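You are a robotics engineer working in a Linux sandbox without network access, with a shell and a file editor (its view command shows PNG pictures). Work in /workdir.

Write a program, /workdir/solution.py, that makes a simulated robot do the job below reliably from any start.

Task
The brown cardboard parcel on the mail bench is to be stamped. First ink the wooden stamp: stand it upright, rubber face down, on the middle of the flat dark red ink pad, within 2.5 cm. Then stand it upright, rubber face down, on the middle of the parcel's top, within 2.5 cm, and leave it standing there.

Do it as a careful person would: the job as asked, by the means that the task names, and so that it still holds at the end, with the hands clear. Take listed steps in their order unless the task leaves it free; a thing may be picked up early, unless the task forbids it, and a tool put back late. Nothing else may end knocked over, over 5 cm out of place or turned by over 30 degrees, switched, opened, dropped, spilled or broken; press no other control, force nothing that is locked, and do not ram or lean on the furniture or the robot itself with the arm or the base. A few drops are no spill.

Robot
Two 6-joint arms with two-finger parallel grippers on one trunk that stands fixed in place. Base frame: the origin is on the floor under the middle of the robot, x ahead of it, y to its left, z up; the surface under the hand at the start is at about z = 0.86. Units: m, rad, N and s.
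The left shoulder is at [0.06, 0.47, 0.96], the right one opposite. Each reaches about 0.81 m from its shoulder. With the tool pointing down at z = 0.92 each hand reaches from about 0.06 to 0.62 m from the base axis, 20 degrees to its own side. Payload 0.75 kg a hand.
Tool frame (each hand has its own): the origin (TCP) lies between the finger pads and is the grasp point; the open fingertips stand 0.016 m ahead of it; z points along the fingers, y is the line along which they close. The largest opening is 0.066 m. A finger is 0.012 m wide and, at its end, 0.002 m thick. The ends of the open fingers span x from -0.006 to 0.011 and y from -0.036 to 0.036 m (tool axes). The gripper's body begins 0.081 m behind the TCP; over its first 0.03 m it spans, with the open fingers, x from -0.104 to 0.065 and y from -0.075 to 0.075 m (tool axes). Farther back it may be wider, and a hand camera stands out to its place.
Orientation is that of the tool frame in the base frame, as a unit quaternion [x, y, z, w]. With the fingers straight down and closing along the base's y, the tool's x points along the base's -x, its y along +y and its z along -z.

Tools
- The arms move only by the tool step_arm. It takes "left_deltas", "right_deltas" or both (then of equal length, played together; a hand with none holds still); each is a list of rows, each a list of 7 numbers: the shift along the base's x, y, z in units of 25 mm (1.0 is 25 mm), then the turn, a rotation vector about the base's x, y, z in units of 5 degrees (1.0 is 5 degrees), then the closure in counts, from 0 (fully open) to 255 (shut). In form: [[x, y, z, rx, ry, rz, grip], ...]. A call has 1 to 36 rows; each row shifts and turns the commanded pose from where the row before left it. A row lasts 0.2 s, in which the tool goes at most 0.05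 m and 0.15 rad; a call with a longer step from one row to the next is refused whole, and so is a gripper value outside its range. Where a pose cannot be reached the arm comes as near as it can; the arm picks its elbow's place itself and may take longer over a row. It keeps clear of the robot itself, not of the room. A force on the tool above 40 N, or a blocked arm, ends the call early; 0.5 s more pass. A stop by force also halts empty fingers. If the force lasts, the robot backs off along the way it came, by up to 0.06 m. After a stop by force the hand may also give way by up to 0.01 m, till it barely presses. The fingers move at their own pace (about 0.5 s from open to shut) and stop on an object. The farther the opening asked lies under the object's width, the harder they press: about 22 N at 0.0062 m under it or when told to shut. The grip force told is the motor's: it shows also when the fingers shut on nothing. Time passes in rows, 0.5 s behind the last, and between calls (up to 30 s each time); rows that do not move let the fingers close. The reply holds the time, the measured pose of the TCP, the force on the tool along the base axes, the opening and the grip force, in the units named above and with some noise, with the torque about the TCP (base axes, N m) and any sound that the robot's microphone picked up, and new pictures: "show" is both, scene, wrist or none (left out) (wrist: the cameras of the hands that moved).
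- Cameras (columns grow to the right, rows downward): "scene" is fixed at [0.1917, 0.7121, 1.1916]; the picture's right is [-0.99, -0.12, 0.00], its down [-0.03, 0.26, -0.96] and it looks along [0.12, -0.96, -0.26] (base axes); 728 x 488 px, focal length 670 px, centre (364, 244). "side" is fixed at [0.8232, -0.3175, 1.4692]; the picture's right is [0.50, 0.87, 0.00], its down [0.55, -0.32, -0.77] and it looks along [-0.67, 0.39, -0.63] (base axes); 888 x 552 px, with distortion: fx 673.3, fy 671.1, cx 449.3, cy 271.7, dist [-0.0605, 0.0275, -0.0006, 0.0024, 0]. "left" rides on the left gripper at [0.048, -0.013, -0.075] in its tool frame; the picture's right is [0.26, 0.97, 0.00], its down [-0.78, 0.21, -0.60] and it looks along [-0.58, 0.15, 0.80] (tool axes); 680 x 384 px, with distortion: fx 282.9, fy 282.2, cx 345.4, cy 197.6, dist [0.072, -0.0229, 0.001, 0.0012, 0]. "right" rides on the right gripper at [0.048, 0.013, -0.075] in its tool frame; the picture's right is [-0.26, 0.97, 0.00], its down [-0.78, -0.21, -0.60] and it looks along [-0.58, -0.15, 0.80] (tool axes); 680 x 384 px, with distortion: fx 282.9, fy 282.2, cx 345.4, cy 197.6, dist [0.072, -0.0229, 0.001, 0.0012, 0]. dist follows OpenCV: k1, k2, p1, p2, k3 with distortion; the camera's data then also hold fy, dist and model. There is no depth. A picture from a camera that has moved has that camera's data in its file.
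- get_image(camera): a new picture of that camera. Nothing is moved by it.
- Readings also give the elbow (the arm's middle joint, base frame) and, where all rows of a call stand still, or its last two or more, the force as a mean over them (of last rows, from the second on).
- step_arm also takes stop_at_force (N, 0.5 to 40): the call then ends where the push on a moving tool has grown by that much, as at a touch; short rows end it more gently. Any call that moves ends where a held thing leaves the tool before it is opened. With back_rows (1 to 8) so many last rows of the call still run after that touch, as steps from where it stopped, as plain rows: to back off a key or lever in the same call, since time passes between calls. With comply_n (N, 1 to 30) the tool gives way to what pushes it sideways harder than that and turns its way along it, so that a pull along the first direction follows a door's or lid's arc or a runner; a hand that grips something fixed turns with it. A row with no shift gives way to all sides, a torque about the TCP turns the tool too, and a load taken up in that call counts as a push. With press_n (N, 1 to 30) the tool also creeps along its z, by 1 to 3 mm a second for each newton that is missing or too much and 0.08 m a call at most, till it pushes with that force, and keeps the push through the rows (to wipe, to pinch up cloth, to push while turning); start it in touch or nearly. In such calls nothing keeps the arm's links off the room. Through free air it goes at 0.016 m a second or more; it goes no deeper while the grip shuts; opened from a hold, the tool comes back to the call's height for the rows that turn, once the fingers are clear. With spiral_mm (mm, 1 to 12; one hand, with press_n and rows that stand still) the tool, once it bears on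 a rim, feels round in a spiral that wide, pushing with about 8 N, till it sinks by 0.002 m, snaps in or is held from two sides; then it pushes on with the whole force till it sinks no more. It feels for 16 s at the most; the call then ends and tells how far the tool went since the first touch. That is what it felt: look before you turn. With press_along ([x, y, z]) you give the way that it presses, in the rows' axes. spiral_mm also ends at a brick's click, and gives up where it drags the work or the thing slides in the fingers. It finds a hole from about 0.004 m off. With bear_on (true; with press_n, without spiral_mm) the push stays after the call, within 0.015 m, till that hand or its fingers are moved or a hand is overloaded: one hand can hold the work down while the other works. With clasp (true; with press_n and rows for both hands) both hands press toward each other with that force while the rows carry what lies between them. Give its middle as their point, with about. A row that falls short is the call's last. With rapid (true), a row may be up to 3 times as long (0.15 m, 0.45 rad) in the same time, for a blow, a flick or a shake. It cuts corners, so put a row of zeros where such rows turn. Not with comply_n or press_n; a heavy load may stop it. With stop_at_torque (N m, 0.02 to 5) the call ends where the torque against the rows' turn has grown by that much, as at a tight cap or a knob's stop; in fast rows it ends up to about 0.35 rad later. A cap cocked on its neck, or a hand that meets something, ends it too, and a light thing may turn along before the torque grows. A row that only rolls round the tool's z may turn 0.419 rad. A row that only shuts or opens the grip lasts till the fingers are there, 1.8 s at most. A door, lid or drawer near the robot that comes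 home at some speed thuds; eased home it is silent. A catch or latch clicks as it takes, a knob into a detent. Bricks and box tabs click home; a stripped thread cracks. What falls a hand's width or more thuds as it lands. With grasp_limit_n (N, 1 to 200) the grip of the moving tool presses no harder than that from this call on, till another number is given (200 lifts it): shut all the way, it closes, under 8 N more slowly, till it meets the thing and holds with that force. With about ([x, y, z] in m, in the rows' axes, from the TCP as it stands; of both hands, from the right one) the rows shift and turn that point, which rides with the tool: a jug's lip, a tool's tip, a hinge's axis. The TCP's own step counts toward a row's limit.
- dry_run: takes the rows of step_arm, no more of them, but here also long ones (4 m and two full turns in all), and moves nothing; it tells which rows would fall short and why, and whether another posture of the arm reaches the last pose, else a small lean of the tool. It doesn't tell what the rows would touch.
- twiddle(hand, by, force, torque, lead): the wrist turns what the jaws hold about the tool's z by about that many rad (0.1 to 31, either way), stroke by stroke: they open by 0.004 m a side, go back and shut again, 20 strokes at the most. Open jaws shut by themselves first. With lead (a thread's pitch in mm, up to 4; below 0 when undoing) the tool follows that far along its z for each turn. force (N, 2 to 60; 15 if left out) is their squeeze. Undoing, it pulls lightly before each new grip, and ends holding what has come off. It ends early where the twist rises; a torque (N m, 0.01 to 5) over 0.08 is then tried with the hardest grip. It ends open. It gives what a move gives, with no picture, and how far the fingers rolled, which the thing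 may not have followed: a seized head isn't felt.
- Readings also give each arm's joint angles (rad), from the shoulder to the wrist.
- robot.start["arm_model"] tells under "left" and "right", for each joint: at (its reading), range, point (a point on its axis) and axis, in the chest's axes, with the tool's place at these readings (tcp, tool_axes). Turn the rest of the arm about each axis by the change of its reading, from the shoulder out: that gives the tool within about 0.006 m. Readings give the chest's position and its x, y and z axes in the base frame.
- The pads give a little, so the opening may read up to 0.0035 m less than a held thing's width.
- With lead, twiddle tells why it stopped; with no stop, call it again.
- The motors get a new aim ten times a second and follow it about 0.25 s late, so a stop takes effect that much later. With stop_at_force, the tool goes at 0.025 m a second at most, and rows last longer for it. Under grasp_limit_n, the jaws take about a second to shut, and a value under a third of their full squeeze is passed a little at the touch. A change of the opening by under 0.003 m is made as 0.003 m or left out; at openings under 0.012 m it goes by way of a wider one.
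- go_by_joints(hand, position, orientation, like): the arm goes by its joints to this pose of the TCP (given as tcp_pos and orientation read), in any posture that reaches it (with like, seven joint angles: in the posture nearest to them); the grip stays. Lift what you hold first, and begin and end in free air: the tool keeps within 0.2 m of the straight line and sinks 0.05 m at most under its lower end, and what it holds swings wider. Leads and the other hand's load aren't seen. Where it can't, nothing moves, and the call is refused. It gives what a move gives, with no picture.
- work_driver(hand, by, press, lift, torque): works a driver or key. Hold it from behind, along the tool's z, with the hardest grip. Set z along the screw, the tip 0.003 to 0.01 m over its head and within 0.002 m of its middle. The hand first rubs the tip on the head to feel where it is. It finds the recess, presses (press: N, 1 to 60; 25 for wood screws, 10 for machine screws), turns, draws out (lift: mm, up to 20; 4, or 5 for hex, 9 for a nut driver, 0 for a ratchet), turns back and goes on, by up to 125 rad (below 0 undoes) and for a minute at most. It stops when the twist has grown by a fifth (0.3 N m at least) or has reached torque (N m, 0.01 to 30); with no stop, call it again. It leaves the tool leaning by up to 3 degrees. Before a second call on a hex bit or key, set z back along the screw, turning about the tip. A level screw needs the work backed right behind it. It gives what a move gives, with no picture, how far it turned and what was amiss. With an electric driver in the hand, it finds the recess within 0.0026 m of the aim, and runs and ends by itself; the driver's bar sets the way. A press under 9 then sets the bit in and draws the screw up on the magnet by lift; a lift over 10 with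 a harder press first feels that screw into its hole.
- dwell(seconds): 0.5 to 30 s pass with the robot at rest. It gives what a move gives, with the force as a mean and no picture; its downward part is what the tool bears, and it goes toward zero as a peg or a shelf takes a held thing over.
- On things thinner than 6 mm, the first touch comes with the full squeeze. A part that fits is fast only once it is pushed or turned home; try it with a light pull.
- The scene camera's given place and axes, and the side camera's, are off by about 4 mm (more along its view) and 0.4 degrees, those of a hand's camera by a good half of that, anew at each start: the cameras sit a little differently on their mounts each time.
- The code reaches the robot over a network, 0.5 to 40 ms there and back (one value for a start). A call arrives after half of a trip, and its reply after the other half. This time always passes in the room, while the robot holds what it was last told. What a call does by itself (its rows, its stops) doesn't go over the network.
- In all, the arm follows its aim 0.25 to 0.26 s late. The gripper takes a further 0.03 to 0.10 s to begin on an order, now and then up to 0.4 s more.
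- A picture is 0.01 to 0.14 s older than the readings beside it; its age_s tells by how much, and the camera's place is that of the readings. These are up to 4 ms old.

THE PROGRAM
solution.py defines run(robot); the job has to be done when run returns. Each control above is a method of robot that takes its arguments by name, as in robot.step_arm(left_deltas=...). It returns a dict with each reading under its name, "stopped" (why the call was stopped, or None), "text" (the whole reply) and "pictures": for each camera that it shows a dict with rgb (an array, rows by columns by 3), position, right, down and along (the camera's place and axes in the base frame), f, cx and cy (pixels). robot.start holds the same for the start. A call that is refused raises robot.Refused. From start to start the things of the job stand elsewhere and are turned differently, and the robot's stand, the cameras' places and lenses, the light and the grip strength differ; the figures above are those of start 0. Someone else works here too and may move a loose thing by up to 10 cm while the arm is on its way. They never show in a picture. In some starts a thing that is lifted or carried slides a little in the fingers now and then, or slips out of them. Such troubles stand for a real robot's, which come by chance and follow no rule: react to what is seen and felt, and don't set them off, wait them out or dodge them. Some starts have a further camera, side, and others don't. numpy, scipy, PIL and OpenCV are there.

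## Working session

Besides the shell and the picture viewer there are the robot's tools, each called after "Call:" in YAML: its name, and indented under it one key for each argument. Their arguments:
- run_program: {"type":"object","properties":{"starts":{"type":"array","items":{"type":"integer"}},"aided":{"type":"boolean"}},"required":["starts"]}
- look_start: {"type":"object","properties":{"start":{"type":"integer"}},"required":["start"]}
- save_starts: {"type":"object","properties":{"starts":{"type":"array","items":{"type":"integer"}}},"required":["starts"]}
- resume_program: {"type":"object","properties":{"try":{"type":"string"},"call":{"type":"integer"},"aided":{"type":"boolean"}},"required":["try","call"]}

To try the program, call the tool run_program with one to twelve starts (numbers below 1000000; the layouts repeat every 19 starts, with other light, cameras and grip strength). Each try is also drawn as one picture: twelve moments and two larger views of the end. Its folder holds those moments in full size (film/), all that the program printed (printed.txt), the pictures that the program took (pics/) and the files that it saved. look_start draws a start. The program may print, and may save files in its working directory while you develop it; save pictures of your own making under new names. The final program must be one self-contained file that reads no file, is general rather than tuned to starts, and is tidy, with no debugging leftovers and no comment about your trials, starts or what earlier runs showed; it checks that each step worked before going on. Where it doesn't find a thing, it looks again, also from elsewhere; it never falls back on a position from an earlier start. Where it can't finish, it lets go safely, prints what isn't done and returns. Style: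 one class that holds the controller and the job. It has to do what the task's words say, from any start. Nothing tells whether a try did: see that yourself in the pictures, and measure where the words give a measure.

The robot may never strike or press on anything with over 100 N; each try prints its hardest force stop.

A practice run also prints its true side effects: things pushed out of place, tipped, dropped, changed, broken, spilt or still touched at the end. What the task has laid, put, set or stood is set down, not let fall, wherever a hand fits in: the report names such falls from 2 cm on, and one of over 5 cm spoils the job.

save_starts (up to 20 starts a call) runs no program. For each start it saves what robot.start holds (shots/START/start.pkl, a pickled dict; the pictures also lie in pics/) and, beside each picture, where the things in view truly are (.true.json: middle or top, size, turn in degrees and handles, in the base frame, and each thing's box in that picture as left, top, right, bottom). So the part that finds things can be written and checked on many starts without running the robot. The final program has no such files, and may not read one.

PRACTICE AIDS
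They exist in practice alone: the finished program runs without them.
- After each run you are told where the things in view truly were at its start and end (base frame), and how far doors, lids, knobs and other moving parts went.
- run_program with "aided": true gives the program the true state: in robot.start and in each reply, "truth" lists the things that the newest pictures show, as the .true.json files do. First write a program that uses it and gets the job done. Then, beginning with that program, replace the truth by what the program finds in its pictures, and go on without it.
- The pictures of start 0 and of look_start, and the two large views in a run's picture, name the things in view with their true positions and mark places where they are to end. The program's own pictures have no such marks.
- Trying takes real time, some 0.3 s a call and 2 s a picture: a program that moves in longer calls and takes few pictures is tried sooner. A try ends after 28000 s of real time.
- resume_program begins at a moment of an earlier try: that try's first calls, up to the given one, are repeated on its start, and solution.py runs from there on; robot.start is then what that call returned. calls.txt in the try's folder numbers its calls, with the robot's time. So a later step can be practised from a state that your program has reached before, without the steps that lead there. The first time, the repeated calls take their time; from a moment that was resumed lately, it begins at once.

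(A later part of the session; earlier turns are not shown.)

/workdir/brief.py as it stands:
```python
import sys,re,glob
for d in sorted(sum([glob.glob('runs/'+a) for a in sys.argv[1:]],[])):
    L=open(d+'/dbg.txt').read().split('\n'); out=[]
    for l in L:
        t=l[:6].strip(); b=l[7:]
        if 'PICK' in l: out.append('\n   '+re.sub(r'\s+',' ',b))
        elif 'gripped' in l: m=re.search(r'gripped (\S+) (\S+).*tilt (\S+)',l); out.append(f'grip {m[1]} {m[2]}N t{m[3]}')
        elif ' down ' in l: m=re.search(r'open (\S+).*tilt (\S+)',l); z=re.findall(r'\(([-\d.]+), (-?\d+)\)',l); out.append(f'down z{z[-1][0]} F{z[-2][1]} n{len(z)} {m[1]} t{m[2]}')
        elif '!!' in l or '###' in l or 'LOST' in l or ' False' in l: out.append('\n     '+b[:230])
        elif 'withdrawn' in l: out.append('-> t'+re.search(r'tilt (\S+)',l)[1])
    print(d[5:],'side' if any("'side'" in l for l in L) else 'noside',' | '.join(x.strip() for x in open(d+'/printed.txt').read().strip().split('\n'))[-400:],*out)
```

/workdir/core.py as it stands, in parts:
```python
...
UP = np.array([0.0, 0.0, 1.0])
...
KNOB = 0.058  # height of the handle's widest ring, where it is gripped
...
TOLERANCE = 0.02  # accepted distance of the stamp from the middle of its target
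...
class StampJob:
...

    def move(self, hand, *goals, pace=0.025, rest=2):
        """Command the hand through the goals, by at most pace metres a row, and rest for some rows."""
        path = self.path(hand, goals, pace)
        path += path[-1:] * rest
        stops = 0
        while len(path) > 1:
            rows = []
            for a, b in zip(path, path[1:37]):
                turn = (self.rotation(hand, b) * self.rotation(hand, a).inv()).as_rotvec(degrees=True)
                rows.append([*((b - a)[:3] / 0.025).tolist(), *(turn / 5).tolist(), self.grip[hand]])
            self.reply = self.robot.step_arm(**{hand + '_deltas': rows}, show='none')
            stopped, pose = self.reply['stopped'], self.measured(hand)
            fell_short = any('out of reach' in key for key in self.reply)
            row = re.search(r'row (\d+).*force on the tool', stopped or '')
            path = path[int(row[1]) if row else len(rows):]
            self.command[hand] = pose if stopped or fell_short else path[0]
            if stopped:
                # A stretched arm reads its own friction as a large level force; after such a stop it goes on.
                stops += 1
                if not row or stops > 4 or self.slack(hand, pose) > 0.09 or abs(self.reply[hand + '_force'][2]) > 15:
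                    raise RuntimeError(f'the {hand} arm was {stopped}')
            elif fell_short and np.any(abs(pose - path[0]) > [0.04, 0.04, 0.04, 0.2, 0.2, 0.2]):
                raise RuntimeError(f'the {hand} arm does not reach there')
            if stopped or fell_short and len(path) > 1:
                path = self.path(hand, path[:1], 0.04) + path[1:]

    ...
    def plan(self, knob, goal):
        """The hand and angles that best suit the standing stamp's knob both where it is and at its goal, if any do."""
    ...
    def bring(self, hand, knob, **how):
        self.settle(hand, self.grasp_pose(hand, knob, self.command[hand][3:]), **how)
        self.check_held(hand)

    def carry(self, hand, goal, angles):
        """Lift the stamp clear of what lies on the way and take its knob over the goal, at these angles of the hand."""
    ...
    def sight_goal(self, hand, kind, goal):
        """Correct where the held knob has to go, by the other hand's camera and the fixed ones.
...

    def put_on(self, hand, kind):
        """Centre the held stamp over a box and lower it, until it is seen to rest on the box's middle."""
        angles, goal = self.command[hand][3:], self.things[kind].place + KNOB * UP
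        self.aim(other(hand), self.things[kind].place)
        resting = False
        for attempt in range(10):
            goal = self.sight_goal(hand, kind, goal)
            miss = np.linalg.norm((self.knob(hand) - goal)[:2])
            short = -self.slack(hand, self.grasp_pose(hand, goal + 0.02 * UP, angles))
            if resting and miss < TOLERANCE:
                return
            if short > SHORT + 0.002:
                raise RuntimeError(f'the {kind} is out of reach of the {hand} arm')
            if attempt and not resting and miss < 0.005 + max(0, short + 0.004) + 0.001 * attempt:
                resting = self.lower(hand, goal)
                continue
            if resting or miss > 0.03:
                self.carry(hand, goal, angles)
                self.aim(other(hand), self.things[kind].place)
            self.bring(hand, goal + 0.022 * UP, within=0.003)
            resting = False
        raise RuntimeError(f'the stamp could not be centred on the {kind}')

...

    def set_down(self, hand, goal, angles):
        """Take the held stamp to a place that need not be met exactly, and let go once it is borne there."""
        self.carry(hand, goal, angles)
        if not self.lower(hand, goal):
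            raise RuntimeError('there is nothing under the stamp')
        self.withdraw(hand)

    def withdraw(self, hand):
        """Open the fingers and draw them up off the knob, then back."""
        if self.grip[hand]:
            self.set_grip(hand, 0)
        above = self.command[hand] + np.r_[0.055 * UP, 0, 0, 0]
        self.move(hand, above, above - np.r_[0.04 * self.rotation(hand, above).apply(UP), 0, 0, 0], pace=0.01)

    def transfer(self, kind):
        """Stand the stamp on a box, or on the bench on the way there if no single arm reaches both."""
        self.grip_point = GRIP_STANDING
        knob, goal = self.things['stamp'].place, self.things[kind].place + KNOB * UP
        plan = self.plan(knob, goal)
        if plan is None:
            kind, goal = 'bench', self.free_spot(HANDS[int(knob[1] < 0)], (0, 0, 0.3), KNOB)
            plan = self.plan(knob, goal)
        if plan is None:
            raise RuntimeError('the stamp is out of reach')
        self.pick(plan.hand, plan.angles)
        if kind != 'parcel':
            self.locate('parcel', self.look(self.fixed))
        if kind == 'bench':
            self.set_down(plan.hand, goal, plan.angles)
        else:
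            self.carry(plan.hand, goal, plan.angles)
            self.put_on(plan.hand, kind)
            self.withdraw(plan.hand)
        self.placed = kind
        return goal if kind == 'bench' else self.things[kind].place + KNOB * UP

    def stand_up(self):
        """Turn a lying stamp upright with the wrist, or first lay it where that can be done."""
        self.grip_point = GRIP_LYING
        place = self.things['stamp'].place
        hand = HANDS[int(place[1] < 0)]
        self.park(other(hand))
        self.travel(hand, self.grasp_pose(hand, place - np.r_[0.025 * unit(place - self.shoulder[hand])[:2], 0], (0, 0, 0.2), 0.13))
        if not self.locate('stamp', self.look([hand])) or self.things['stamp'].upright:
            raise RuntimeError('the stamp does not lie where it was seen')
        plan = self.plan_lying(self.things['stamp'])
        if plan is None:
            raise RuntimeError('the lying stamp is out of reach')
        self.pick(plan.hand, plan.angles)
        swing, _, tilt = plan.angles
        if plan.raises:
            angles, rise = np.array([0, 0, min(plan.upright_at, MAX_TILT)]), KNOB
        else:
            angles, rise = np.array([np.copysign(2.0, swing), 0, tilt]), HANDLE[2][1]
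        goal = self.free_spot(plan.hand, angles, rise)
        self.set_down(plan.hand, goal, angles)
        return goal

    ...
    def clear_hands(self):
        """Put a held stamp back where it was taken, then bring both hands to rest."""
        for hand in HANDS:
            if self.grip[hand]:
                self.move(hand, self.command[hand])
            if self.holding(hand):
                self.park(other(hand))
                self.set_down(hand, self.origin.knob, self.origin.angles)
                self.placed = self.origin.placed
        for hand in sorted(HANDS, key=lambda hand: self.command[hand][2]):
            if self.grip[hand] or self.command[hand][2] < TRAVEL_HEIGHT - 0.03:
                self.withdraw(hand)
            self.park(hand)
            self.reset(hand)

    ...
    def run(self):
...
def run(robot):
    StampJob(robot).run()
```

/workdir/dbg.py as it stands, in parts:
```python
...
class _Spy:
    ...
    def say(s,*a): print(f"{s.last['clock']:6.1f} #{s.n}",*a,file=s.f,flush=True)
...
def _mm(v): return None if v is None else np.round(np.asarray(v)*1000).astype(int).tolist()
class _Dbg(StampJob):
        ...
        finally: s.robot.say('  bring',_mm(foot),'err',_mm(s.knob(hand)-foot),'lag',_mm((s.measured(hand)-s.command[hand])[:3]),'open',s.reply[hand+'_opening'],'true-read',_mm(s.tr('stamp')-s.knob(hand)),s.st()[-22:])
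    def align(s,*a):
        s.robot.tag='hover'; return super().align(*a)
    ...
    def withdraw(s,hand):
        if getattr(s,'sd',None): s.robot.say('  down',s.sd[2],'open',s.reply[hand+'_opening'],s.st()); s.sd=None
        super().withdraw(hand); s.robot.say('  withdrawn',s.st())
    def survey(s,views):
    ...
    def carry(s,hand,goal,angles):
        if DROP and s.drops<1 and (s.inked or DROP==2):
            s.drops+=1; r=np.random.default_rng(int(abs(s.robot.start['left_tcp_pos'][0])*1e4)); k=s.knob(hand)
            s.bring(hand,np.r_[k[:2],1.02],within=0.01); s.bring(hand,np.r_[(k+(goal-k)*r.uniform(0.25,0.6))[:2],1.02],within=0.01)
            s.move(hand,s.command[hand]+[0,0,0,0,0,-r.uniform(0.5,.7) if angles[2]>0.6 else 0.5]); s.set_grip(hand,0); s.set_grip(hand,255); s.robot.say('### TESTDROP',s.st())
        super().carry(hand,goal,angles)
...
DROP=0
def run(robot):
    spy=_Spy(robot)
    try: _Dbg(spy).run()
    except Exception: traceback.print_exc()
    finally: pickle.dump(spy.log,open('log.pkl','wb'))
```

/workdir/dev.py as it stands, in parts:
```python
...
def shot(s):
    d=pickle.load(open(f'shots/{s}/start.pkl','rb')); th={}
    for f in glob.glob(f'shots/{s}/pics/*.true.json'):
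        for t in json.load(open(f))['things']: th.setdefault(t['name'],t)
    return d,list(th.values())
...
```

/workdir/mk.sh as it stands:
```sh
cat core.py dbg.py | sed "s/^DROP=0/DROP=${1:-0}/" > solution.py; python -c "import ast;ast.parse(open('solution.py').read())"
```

```bash
cd /workdir && python - <<'E'
s=open('core.py').read()
def rep(a,b,n=1):
    global s
    assert s.count(a)==n,(a,s.count(a)); s=s.replace(a,b)
rep('''        """Centre the held stamp over a box and lower it, until it is seen to rest on the box's middle."""
        angles, goal = self.command[hand][3:], self.things[kind].place + KNOB * UP
''','''        """Centre the held stamp over a box, lower it, and let go once it is seen to rest on the middle."""
        goal = self.things[kind].place + KNOB * UP
        self.carry(hand, goal, angles)
''')
rep("def put_on(self, hand, kind):","def put_on(self, hand, kind, angles):")
rep("""            if resting and miss < TOLERANCE:
                return
""","""            if resting and miss < TOLERANCE:
                self.placed = kind
                self.withdraw(hand)
                return
""")
rep("def set_down(self, hand, goal, angles):","def set_down(self, hand, goal, angles, placed):")
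rep("""            raise RuntimeError('there is nothing under the stamp')
""","""            raise RuntimeError('there is nothing under the stamp')
        self.placed = placed
""")
rep("""            self.set_down(plan.hand, goal, plan.angles)
        else:
            self.carry(plan.hand, goal, plan.angles)
            self.put_on(plan.hand, kind)
            self.withdraw(plan.hand)
        self.placed = kind
        return goal if kind == 'bench' else self.things[kind].place + KNOB * UP
""","""            self.set_down(plan.hand, goal, plan.angles, kind)
            return goal
        self.put_on(plan.hand, kind, plan.angles)
        return self.things[kind].place + KNOB * UP
""")
rep("self.set_down(plan.hand, goal, angles)","self.set_down(plan.hand, goal, angles, None)")
rep("""                self.set_down(hand, self.origin.knob, self.origin.angles)
                self.placed = self.origin.placed
""","""                self.set_down(hand, self.origin.knob, self.origin.angles, self.origin.placed)
""")
rep("stops > 4","stops > 8")
open('core.py','w').write(s)

s=open('dbg.py').read()
a=s.index("    def align"); b=s.index("    def move(")
s=s[:a]+'''    def sight_goal(s,*a):
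        s.robot.tag='hover'; return super().sight_goal(*a)
    def shift(s,kind,goal):
        r=np.random.default_rng(int(abs(s.robot.start['left_tcp_pos'][1])*1e4)); a=r.uniform(np.pi/2,np.pi*1.5); d=np.array([np.cos(a),np.sin(a),0])*0.09
        s.things[kind].place=s.things[kind].place+d; s.robot.say('### SHIFT',kind,_mm(d)); s.drops+=1; return goal+d
    def put_on(s,hand,kind,angles):
        s.kind=kind
        if s.mode==3 and s.drops<(2 if s.inked else 1): s.shift(kind,0)
        return super().put_on(hand,kind,angles)
    def lower(s,hand,foot):
        if s.mode==4 and s.drops<(2 if s.inked else 1):
            foot=s.shift(s.kind,foot); s.bring(hand,foot+0.022*UP,within=0.004)
        s.sd=(hand,foot,[]); s.robot.tag='down'
        try: return super().lower(hand,foot)
        finally: s.robot.say('  down',s.sd[2],'open',s.reply[hand+'_opening'],s.st()); s.sd=None
'''+s[b:]
rep("""        if getattr(s,'sd',None): s.robot.say('  down',s.sd[2],'open',s.reply[hand+'_opening'],s.st()); s.sd=None
""","")
rep("if DROP and s.drops<1 and (s.inked or DROP==2):","if s.mode in(1,2) and s.drops<1 and (s.inked or s.mode==2):")
rep("    try: _Dbg(spy).run()","    _Dbg.mode=DROP if DROP<10 else int(str(DROP)[round(abs(robot.start['right_tcp_pos'][0])*1e4)%len(str(DROP))]); spy.say('### MODE',_Dbg.mode)\n    try: _Dbg(spy).run()")
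open('dbg.py','w').write(s)
E
sh mk.sh 34; python - <<'E'
from dev import *
for st in range(19,60):
    d,_=shot(st); print(st,st%19,round(abs(d['right_tcp_pos'][0])*1e4)%2,end=' | ')
E
```

```text
19 0 1 | 20 1 0 | 21 2 0 | 22 3 0 | 23 4 0 | 24 5 1 | 25 6 1 | 26 7 1 | 27 8 0 | 28 9 1 | 29 10 0 | 30 11 1 | 31 12 1 | 32 13 0 | 33 14 0 | 34 15 0 | 35 16 1 | 36 17 1 | 37 18 0 | 38 0 0 | 39 1 1 | 40 2 1 | 41 3 0 | 42 4 1 | 43 5 0 | 44 6 1 | 45 7 0 | 46 8 1 | 47 9 0 | 48 10 0 | 49 11 0 | 50 12 0 | 51 13 0 | 52 14 1 | 53 15 1 | 54 16 0 | 55 17 0 | 56 18 1 | 57 0 0 | 58 1 0 | 59 2 0 | 
```

Call:
run_program:
  starts: [21,41,25,42]
  aided: true

```text
start 21: the program ran to its end; ended at 173 s after 115 calls; force stops 0; side effects: none; picture: runs/014_start21/film.png
truly, at the start (base frame, m): paid stamp middle [0.505, -0.01, 0.896], turned -90.0 degrees; ink pad middle [0.408, 0.143, 0.866], turned 133.0 degrees; parcel middle [0.383, -0.112, 0.895], turned 176.0 degrees; plastic card middle [0.515, 0.26, 0.861], turned -90.0 degrees; dog tracker middle [0.58, 0.16, 0.87], turned -10.0 degrees; colored pencil middle [0.52, -0.3, 0.864], turned -90.0 degrees; stationery drawer middle [0.386, 0.195, 0.735], slid to 0.0 (shut 0.0, open 0.336); gadget drawer middle [0.386, -0.215, 0.735], slid to 0.0 (shut 0.0, open 0.336); colored pencil middle [0.56, -0.3, 0.864], turned -90.0 degrees; nickel coin middle [0.509, 0.37, 0.861], turned 123.0 degrees; plastic card middle [0.59, 0.26, 0.861], turned -91.0 degrees; phone middle [0.63, 0.07, 0.865], turned -82.0 degrees; letter middle [0.63, -0.13, 0.861], turned -88.0 degrees; pencil sharpener crank middle [0.57, -0.41, 0.952], turned to 0.0 degrees (shut 0.0, open 360.0)
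truly, at the end (base frame, m): paid stamp middle [0.382, -0.11, 0.966], turned -104.0 degrees; ink pad middle [0.409, 0.143, 0.866], turned 133.0 degrees; parcel middle [0.383, -0.112, 0.895], turned 176.0 degrees; pencil sharpener crank middle [0.57, -0.41, 0.952], turned to 0.0 degrees (shut 0.0, open 360.0); nickel coin middle [0.509, 0.37, 0.861], turned 123.0 degrees; dime coin middle [0.51, 0.426, 0.861], turned 68.0 degrees; quarter coin middle [0.512, 0.459, 0.861], turned -90.0 degrees; colored pencil middle [0.52, -0.3, 0.864], turned -90.0 degrees; plastic card middle [0.515, 0.26, 0.861], turned -90.0 degrees; quarter coin middle [0.516, 0.506, 0.861], turned 67.0 degrees; colored pencil middle [0.56, -0.3, 0.864], turned -90.0 degrees; penny coin middle [0.577, 0.426, 0.861], turned 119.0 degrees; quarter coin middle [0.574, 0.464, 0.861], turned 1.0 degrees; penny coin middle [0.577, 0.508, 0.861], turned 45.0 degrees; plastic card middle [0.59, 0.26, 0.861], turned -91.0 degrees; gadget drawer middle [0.386, -0.215, 0.735], slid to 0.0 (shut 0.0, open 0.336)
truly, parts that move: stationery drawer slides from 0 (shut) to 336 (open) mm: 0 at the start, 0 to 0 on the way, 0 at the end; gadget drawer slides from 0 (shut) to 336 (open) mm: 0 at the start, 0 to 0 on the way, 0 at the end; pencil sharpener crank turns from 0 (shut) to 360 (open) degrees: 0 at the start, 0 to 0 on the way, 0 at the end; weather radio crank turns from 0 (shut) to 360 (open) degrees: 0 at the start, 0 to 0 on the way, 0 at the end; weather radio switch slides from 0 (shut) to 32 (open) mm: 0 at the start, 0 to 0 on the way, 0 at the end; left key safe wheel turns from 0 (shut) to 324 (open) degrees: 0 at the start, 0 to 0 on the way, 0 at the end
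pad true offset [2, 2] t 81.9
parcel true offset [-1, 2] t 156.4
Done: the inked stamp stands on the middle of the parcel.

start 41: the program ran to its end; ended at 192 s after 127 calls; force stops 0; side effects: none; picture: runs/014_start41/film.png
truly, at the start (base frame, m): paid stamp middle [0.479, -0.062, 0.896], turned -90.0 degrees; ink pad middle [0.364, 0.151, 0.866], turned 135.0 degrees; parcel middle [0.395, -0.243, 0.895], turned -106.0 degrees; plastic card middle [0.515, 0.16, 0.861], turned -90.0 degrees; dog tracker middle [0.58, 0.06, 0.87], turned -10.0 degrees; nickel coin middle [0.509, 0.27, 0.861], turned 123.0 degrees; plastic card middle [0.59, 0.16, 0.861], turned -91.0 degrees; dime coin middle [0.51, 0.326, 0.861], turned 68.0 degrees; phone middle [0.63, -0.03, 0.865], turned -82.0 degrees; quarter coin middle [0.512, 0.359, 0.861], turned -90.0 degrees; penny coin middle [0.577, 0.326, 0.861], turned 119.0 degrees
truly, at the end (base frame, m): paid stamp middle [0.395, -0.246, 0.966], turned -122.0 degrees; ink pad middle [0.364, 0.151, 0.866], turned 135.0 degrees; parcel middle [0.395, -0.243, 0.895], turned -106.0 degrees; quarter coin middle [0.512, 0.359, 0.861], turned -90.0 degrees; dime coin middle [0.51, 0.326, 0.861], turned 68.0 degrees; quarter coin middle [0.516, 0.406, 0.861], turned 67.0 degrees; colored pencil middle [0.52, -0.4, 0.864], turned -90.0 degrees; nickel coin middle [0.509, 0.27, 0.861], turned 123.0 degrees; pencil sharpener crank middle [0.57, -0.51, 0.952], turned to 0.0 degrees (shut 0.0, open 360.0); alkaline battery middle [0.527, 0.524, 0.867], turned -101.0 degrees; colored pencil middle [0.56, -0.4, 0.864], turned -90.0 degrees; quarter coin middle [0.574, 0.364, 0.861], turned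 1.0 degrees; penny coin middle [0.577, 0.408, 0.861], turned 45.0 degrees; penny coin middle [0.577, 0.326, 0.861], turned 119.0 degrees; gadget drawer middle [0.386, -0.315, 0.735], slid to 0.0 (shut 0.0, open 0.336); plastic card middle [0.515, 0.16, 0.861], turned -90.0 degrees
truly, parts that move: label drawer slides from 0 (shut) to 336 (open) mm: 0 at the start, 0 to 0 on the way, 0 at the end; pencil sharpener crank turns from 0 (shut) to 360 (open) degrees: 0 at the start, 0 to 0 on the way, 0 at the end; gadget drawer slides from 0 (shut) to 336 (open) mm: 0 at the start, 0 to 0 on the way, 0 at the end; weather radio crank turns from 0 (shut) to 360 (open) degrees: 0 at the start, 0 to 0 on the way, 0 at the end; weather radio switch slides from 0 (shut) to 32 (open) mm: 0 at the start, 0 to 0 on the way, 0 at the end; stationery drawer slides from 0 (shut) to 336 (open) mm: 0 at the start, 0 to 0 on the way, 0 at the end
pad true offset [-1, -3] t 91.4
parcel true offset [0, -3] t 173.1
Done: the inked stamp stands on the middle of the parcel.

start 25: the program ran to its end; ended at 233 s after 179 calls; force stops 0; side effects: none; picture: runs/014_start25/film.png
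truly, at the start (base frame, m): paid stamp middle [0.409, -0.011, 0.896], turned -90.0 degrees; ink pad middle [0.404, 0.134, 0.866], turned 102.0 degrees; parcel middle [0.401, -0.199, 0.895], turned 97.0 degrees; colored pencil middle [0.52, -0.3, 0.864], turned -90.0 degrees; plastic card middle [0.515, 0.26, 0.861], turned -90.0 degrees; dog tracker middle [0.58, 0.16, 0.87], turned -10.0 degrees; colored pencil middle [0.56, -0.3, 0.864], turned -90.0 degrees; pencil sharpener crank middle [0.57, -0.41, 0.952], turned to 0.0 degrees (shut 0.0, open 360.0); phone middle [0.63, 0.07, 0.865], turned -82.0 degrees; plastic card middle [0.59, 0.26, 0.861], turned -91.0 degrees; letter middle [0.63, -0.13, 0.861], turned -88.0 degrees; nickel coin middle [0.509, 0.37, 0.861], turned 123.0 degrees
truly, at the end (base frame, m): paid stamp middle [0.4, -0.201, 0.966], turned -102.0 degrees; ink pad middle [0.403, 0.135, 0.866], turned 102.0 degrees; parcel middle [0.401, -0.199, 0.895], turned 97.0 degrees; nickel coin middle [0.509, 0.37, 0.861], turned 123.0 degrees; pencil sharpener crank middle [0.57, -0.41, 0.952], turned to 0.0 degrees (shut 0.0, open 360.0); dime coin middle [0.51, 0.426, 0.861], turned 68.0 degrees; quarter coin middle [0.512, 0.459, 0.861], turned -90.0 degrees; colored pencil middle [0.52, -0.3, 0.864], turned -90.0 degrees; plastic card middle [0.515, 0.26, 0.861], turned -90.0 degrees; quarter coin middle [0.516, 0.506, 0.861], turned 67.0 degrees; colored pencil middle [0.56, -0.3, 0.864], turned -90.0 degrees; penny coin middle [0.577, 0.426, 0.861], turned 119.0 degrees; quarter coin middle [0.574, 0.464, 0.861], turned 1.0 degrees; penny coin middle [0.577, 0.508, 0.861], turned 45.0 degrees; plastic card middle [0.59, 0.26, 0.861],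 turned -91.0 degrees; alkaline battery middle [0.527, 0.624, 0.867], turned -101.0 degrees
truly, parts that move: pencil sharpener crank turns from 0 (shut) to 360 (open) degrees: 0 at the start, 0 to 0 on the way, 0 at the end; weather radio crank turns from 0 (shut) to 360 (open) degrees: 0 at the start, 0 to 0 on the way, 0 at the end; weather radio switch slides from 0 (shut) to 32 (open) mm: 0 at the start, 0 to 0 on the way, 0 at the end; stationery drawer slides from 0 (shut) to 336 (open) mm: 0 at the start, 0 to 0 on the way, 0 at the end; gadget drawer slides from 0 (shut) to 336 (open) mm: 0 at the start, 0 to 0 on the way, 0 at the end
pad true offset [1, -2] t 104.6
parcel true offset [-1, -2] t 216.6
Done: the inked stamp stands on the middle of the parcel.

start 42: the program ran to its end; ended at 199 s after 150 calls; force stops 0; side effects: none; picture: runs/014_start42/film.png
truly, at the start (base frame, m): paid stamp middle [0.324, 0.175, 0.896], turned -90.0 degrees; ink pad middle [0.367, 0.272, 0.866], turned -8.0 degrees; parcel middle [0.423, 0.011, 0.895], turned -17.0 degrees; plastic card middle [0.515, 0.26, 0.861], turned -90.0 degrees; pencil sharpener crank middle [0.57, -0.41, 0.952], turned to 0.0 degrees (shut 0.0, open 360.0); nickel coin middle [0.509, 0.37, 0.861], turned 123.0 degrees; dime coin middle [0.51, 0.426, 0.861], turned 68.0 degrees; quarter coin middle [0.512, 0.459, 0.861], turned -90.0 degrees; plastic card middle [0.59, 0.26, 0.861], turned -91.0 degrees; dog tracker middle [0.58, 0.16, 0.87], turned -10.0 degrees; colored pencil middle [0.52, -0.3, 0.864], turned -90.0 degrees; penny coin middle [0.577, 0.426, 0.861], turned 119.0 degrees; quarter coin middle [0.515, 0.507, 0.861], turned 67.0 degrees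; quarter coin middle [0.574, 0.464, 0.861], turned 1.0 degrees; colored pencil middle [0.56, -0.3, 0.864], turned -90.0 degrees; penny coin middle [0.577, 0.508, 0.861], turned 45.0 degrees
truly, at the end (base frame, m): paid stamp middle [0.42, 0.013, 0.966], turned -97.0 degrees; ink pad middle [0.368, 0.274, 0.866], turned -8.0 degrees; parcel middle [0.423, 0.011, 0.895], turned -17.0 degrees; pencil sharpener crank middle [0.57, -0.41, 0.952], turned to 0.0 degrees (shut 0.0, open 360.0); nickel coin middle [0.509, 0.37, 0.861], turned 123.0 degrees; dime coin middle [0.51, 0.426, 0.861], turned 68.0 degrees; colored pencil middle [0.52, -0.3, 0.864], turned -90.0 degrees; quarter coin middle [0.512, 0.459, 0.861], turned -90.0 degrees; plastic card middle [0.515, 0.26, 0.861], turned -90.0 degrees; quarter coin middle [0.515, 0.507, 0.861], turned 67.0 degrees; colored pencil middle [0.56, -0.3, 0.864], turned -90.0 degrees; penny coin middle [0.577, 0.426, 0.861], turned 119.0 degrees; quarter coin middle [0.574, 0.464, 0.861], turned 1.0 degrees; plastic card middle [0.59, 0.26, 0.861], turned -91.0 degrees; gadget drawer middle [0.386, -0.215, 0.735], slid to 0.0 (shut 0.0, open 0.336); penny coin middle [0.577, 0.508, 0.861], turned 45.0 degrees
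truly, parts that move: pencil sharpener crank turns from 0 (shut) to 360 (open) degrees: 0 at the start, 0 to 0 on the way, 0 at the end; coin counter clear button slides from 0 (shut) to 2 (open) mm: -0 at the start, -0 to -0 on the way, -0 at the end; stationery drawer slides from 0 (shut) to 336 (open) mm: 0 at the start, 0 to 0 on the way, 0 at the end; gadget drawer slides from 0 (shut) to 336 (open) mm: 0 at the start, 0 to 0 on the way, 0 at the end; weather radio crank turns from 0 (shut) to 360 (open) degrees: 0 at the start, 0 to 0 on the way, 0 at the end; weather radio switch slides from 0 (shut) to 32 (open) mm: 0 at the start, 0 to 0 on the way, 0 at the end
pad true offset [-2, 1] t 84.9
parcel true offset [-3, 2] t 182.0
Done: the inked stamp stands on the middle of the parcel.
```

```bash
cd /workdir && python brief.py '014_*' | cut -c1-260
```

```text
014_start21 noside pad true offset [2, 2] t 81.9 | parcel true offset [-1, 2] t 156.4 | Done: the inked stamp stands on the middle of the parcel. 
     #0 ### MODE 3 
   #2 PICK left [ 0. 0. 30.] grip 0.0255 33.1N t1 
     #15 ### SHIFT pad [-87, 24, 0] down z-2.2 F12 n12 0.0255 t0 -> t0 
   #59 PICK left [ 0. 0. 38.] grip 0.0252 33.4N t0 
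     #71 ### SHIFT parcel [-87, 24, 0] down z-1.1 F10 n8 0.0252 t0 -> t0
014_start25 noside pad true offset [1, -2] t 104.6 | parcel true offset [-1, -2] t 216.6 | Done: the inked stamp stands on the middle of the parcel. 
     #0 ### MODE 4 
   #2 PICK left [ 0. 0. 14.] grip 0.0252 29.8N t2 
     #35 ### SHIFT pad [-84, 33, 0] down z-10.1 F13 n18 0.0252 t0 down z0.1 F10 n9 0.0252 t0 -> t0 
   #87 PICK right [ 0. 0. 44.] grip 0.0254 29.7N t1 
     #121 ### SHIFT parcel [-84, 33, 0] down z-27.9 F7 n20 0.0254 t3 down z-0.9 F10 n10 0.0252 t1 -> t0
014_start41 side pad true offset [-1, -3] t 91.4 | parcel true offset [0, -3] t 173.1 | Done: the inked stamp stands on the middle of the parcel. 
     #0 ### MODE 3 
   #2 PICK left [ 0. 0. 38.] grip 0.0257 30.0N t1 
     #25 ### SHIFT pad [-89, 11, 0] down z-0.7 F15 n11 0.0256 t0 -> t0 
   #68 PICK right [ 0. 0. 44.] grip 0.0236 29.9N t1 
     #83 ### SHIFT parcel [-89, 11, 0] down z1.9 F10 n9 0.0221 t6 -> t0
014_start42 noside pad true offset [-2, 1] t 84.9 | parcel true offset [-3, 2] t 182.0 | Done: the inked stamp stands on the middle of the parcel. 
     #0 ### MODE 4 
   #2 PICK left [0. 0. 8.] grip 0.0246 32.8N t1 
     #24 ### SHIFT pad [-25, -86, 0] down z-14.3 F15 n15 0.0246 t0 down z-1.0 F17 n10 0.0246 t0 -> t0 
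   #73 PICK left [ 0. 0. 18.] grip 0.0248 33.6N t0 
     #99 ### SHIFT parcel [-25, -86, 0] down z-1.5 F16 n11 0.0246 t3 down z1.2 F12 n14 0.0246 t2 -> t0
```

```bash
cd /workdir && sed -n '/PICK right/,$p' runs/014_start41/dbg.txt | grep -v locate | cut -c1-175 | head -24
```

```text
  91.4 #68 PICK right [ 0.  0. 44.]
 109.4 #71   knob right tool [-7.  -3.  82.5] moved [3, 1, -4] vs true [3, 5, -4] lag [-2, -2, -10] sc 0.85
 114.5 #75   knob right tool [-0.9  1.6 56. ] moved [-1, 1, 1] vs true [2, 6, -3] lag [0, -1, -37] sc 0.87
 118.6 #79   knob right tool [ 0.9 -0.4 26.2] moved [0, 0, 1] vs true [1, 6, -2] lag [-1, 0, -9] sc 0.85
 121.5 #82   knob right tool [ 2.4 -0.1 -4.1] moved [0, 0, 0] vs true [1, 6, -3] lag [-3, -2, -13] sc 0.74
 123.9 #83   gripped 0.0236 29.9 stamp [364, 148, 930] tilt 1 yaw -85.0
 123.9 #83 ### SHIFT parcel [-89, 11, 0]
 126.5 #84   bring [365, 154, 1023] err [0, 0, 0] lag [-2, 1, -13] open 0.0234 true-read [-1, -7, 3] 1026] tilt 2 yaw -87.0
 131.8 #86   bring [335, -38, 1023] err [2, 1, -7] lag [0, 2, -21] open 0.0234 true-read [-2, -8, 3] 1019] tilt 2 yaw -94.0
 135.5 #88   bring [306, -230, 1023] err [0, -2, 4] lag [-1, 1, -5] open 0.0234 true-read [-4, -6, 2] 029] tilt 2 yaw -107.0
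 140.2 #92   offset parcel [-94, 2, 43] true [-94, 4, 40] guess [-90, 8, 38] [('scene', 0.47), ('side', 0.47), ('left', 0.46)] stamp [301, -239, 1028] tilt 2 yaw -107.0
 142.7 #93   bring [305, -233, 1023] err [1, 0, 3] lag [-1, 0, -3] open 0.0234 true-read [-4, -6, 2] 028] tilt 2 yaw -107.0
 145.7 #96   bring [352, -234, 1023] err [2, 1, 2] lag [-4, -1, -8] open 0.023 true-read [-4, -6, 2] 027] tilt 3 yaw -114.0
 147.1 #97   bring [398, -236, 1023] err [-2, 0, 0] lag [-6, -1, -9] open 0.023 true-read [-5, -7, 2] 025] tilt 3 yaw -118.0
 151.1 #100   bring [398, -236, 1005] err [1, 0, -1] lag [-1, 1, -4] open 0.0223 true-read [-4, -8, 4] 008] tilt 6 yaw -122.0
 151.1 #103   offset parcel [3, -1, 21] true [0, -1, 20] guess [1, 0, 21] [('scene', 0.49), ('side', 0.41), ('left', 0.44)] stamp [395, -244, 1008] tilt 6 yaw -122.0
 161.4 #112   down [(19.7, 6), (17.4, 6), (14.1, 6), (11.8, 6), (9.2, 7), (5.9, 6), (2.8, 5), (2.5, 10), (1.9, -1)] open 0.0221 stamp [392, -243, 989] tilt 6 yaw -122.0
 161.4 #115   offset parcel [0, 0, 3] true [-3, 0, 2] guess [0, 0, 2] [('scene', 0.5), ('side', 0.41), ('left', 0.45)] stamp [392, -243, 990] tilt 6 yaw -122.0
 168.2 #117   withdrawn stamp [395, -246, 988] tilt 0 yaw -122.0
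 173.1 #123 SURVEY stamp [395, -246, 988] tilt 0 yaw -122.0
 173.1 #123   offset parcel [0, -3, 0] true [0, -3, 0] guess [0, -3, 0] [('scene', 0.76), ('side', 0.84), ('left', 0.77), ('right', 0.77)] stamp [395, -246, 988] tilt 0 yaw -1
 173.1 #123   offset parcel [0, -3, 0] true [0, -3, 0] guess [0, -3, 0] [('scene', 0.76), ('side', 0.84), ('left', 0.77), ('right', 0.77)] stamp [395, -246, 988] tilt 0 yaw -1
 173.1 #123 RECOVER stamp [395, -246, 988] tilt 0 yaw -122.0
```

```bash
cd /workdir && cat > slide.py <<'E'
import pickle,glob,sys,numpy as np
# opening at the grip and its least value while carried, and the true height change in the fingers
for d in sorted(sum([glob.glob('runs/'+a) for a in sys.argv[1:]],[])):
    L=pickle.load(open(d+'/log.pkl','rb')); out=[]
    for h in('left','right'):
        seg=[]
        for tag,r in L+[('',None)]:
            if r and r['call']=='get_image': continue
            if r and 0.01<r[h+'_opening']<0.04:
                t=[t for t in r['truth'] if t['name']=='paid stamp'][0]; seg.append((r[h+'_opening'],t['centre'][2]+0.022-r[h+'_tcp_pos'][2],t['tilt']))
            elif seg:
                s=np.array(seg); out.append(f"{h[0]} op {s[0,0]*1e3:.1f}>{s[:,0].min()*1e3:.1f} dz {s[0,1]*1e3:.0f}>{s[-1,1]*1e3:.0f} t{s[:,2].max():.0f}"); seg=[]
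    print(d[5:],' | '.join(out))
E
python slide.py '010_*' '013_*' '014_*'
```

```text
010_start1 l op 24.4>24.3 dz 3>4 t2 | r op 24.2>24.1 dz -1>-0 t3
010_start16 l op 24.8>24.8 dz 4>4 t2 | l op 25.1>24.8 dz -8>-4 t2
010_start17 l op 25.1>25.1 dz 3>4 t3 | l op 25.5>25.3 dz 5>4 t2
010_start18 l op 24.5>24.5 dz 5>5 t3 | l op 25.6>25.6 dz -2>-0 t2
010_start2 l op 25.5>25.3 dz -1>-2 t2 | l op 25.6>25.6 dz -2>-1 t2
010_start31 l op 24.0>23.9 dz 7>8 t2 | l op 24.5>23.8 dz 2>3 t3
010_start7 l op 24.5>24.5 dz 4>4 t2 | r op 25.5>25.3 dz -1>-2 t1
010_start9 l op 26.4>26.2 dz -3>-3 t3 | r op 24.8>24.7 dz 5>2 t11
013_start10 l op 24.1>24.1 dz 8>7 t3 | l op 23.4>23.4 dz 7>8 t2
013_start11 l op 25.6>25.3 dz 2>2 t3 | r op 25.0>25.0 dz 7>7 t5
013_start13 l op 24.1>24.1 dz 6>6 t3 | l op 24.6>24.1 dz 4>4 t3
013_start14 l op 23.7>23.7 dz 2>5 t2 | l op 25.0>24.6 dz -3>-4 t2
013_start15 l op 25.5>25.3 dz 2>2 t2 | l op 25.7>25.2 dz 2>5 t1
013_start22 l op 25.5>25.2 dz -0>1 t9 | r op 26.1>25.5 dz -1>-2 t4
013_start24 l op 25.8>25.8 dz -5>-4 t2 | r op 25.2>24.8 dz 9>8 t4
013_start37 l op 24.6>24.6 dz 3>4 t2 | l op 25.4>25.4 dz 2>2 t1
013_start69 l op 27.1>27.1 dz -2>-2 t2 | l op 26.9>26.7 dz 0>-1 t2
013_start8 l op 25.4>25.3 dz 2>2 t4 | l op 25.3>25.3 dz 2>-1 t5
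014_start21 l op 25.5>25.5 dz 3>2 t2 | l op 25.2>25.2 dz 1>3 t2
014_start25 l op 25.2>25.2 dz -1>0 t2 | r op 25.4>25.2 dz 9>9 t3
014_start41 l op 25.7>25.6 dz 4>4 t2 | r op 23.6>22.1 dz 4>6 t6
014_start42 l op 24.6>24.6 dz 6>6 t2 | l op 24.8>24.6 dz 5>9 t4
```

```bash
cd /workdir && sh mk.sh 12
```

```text
(no output)
```

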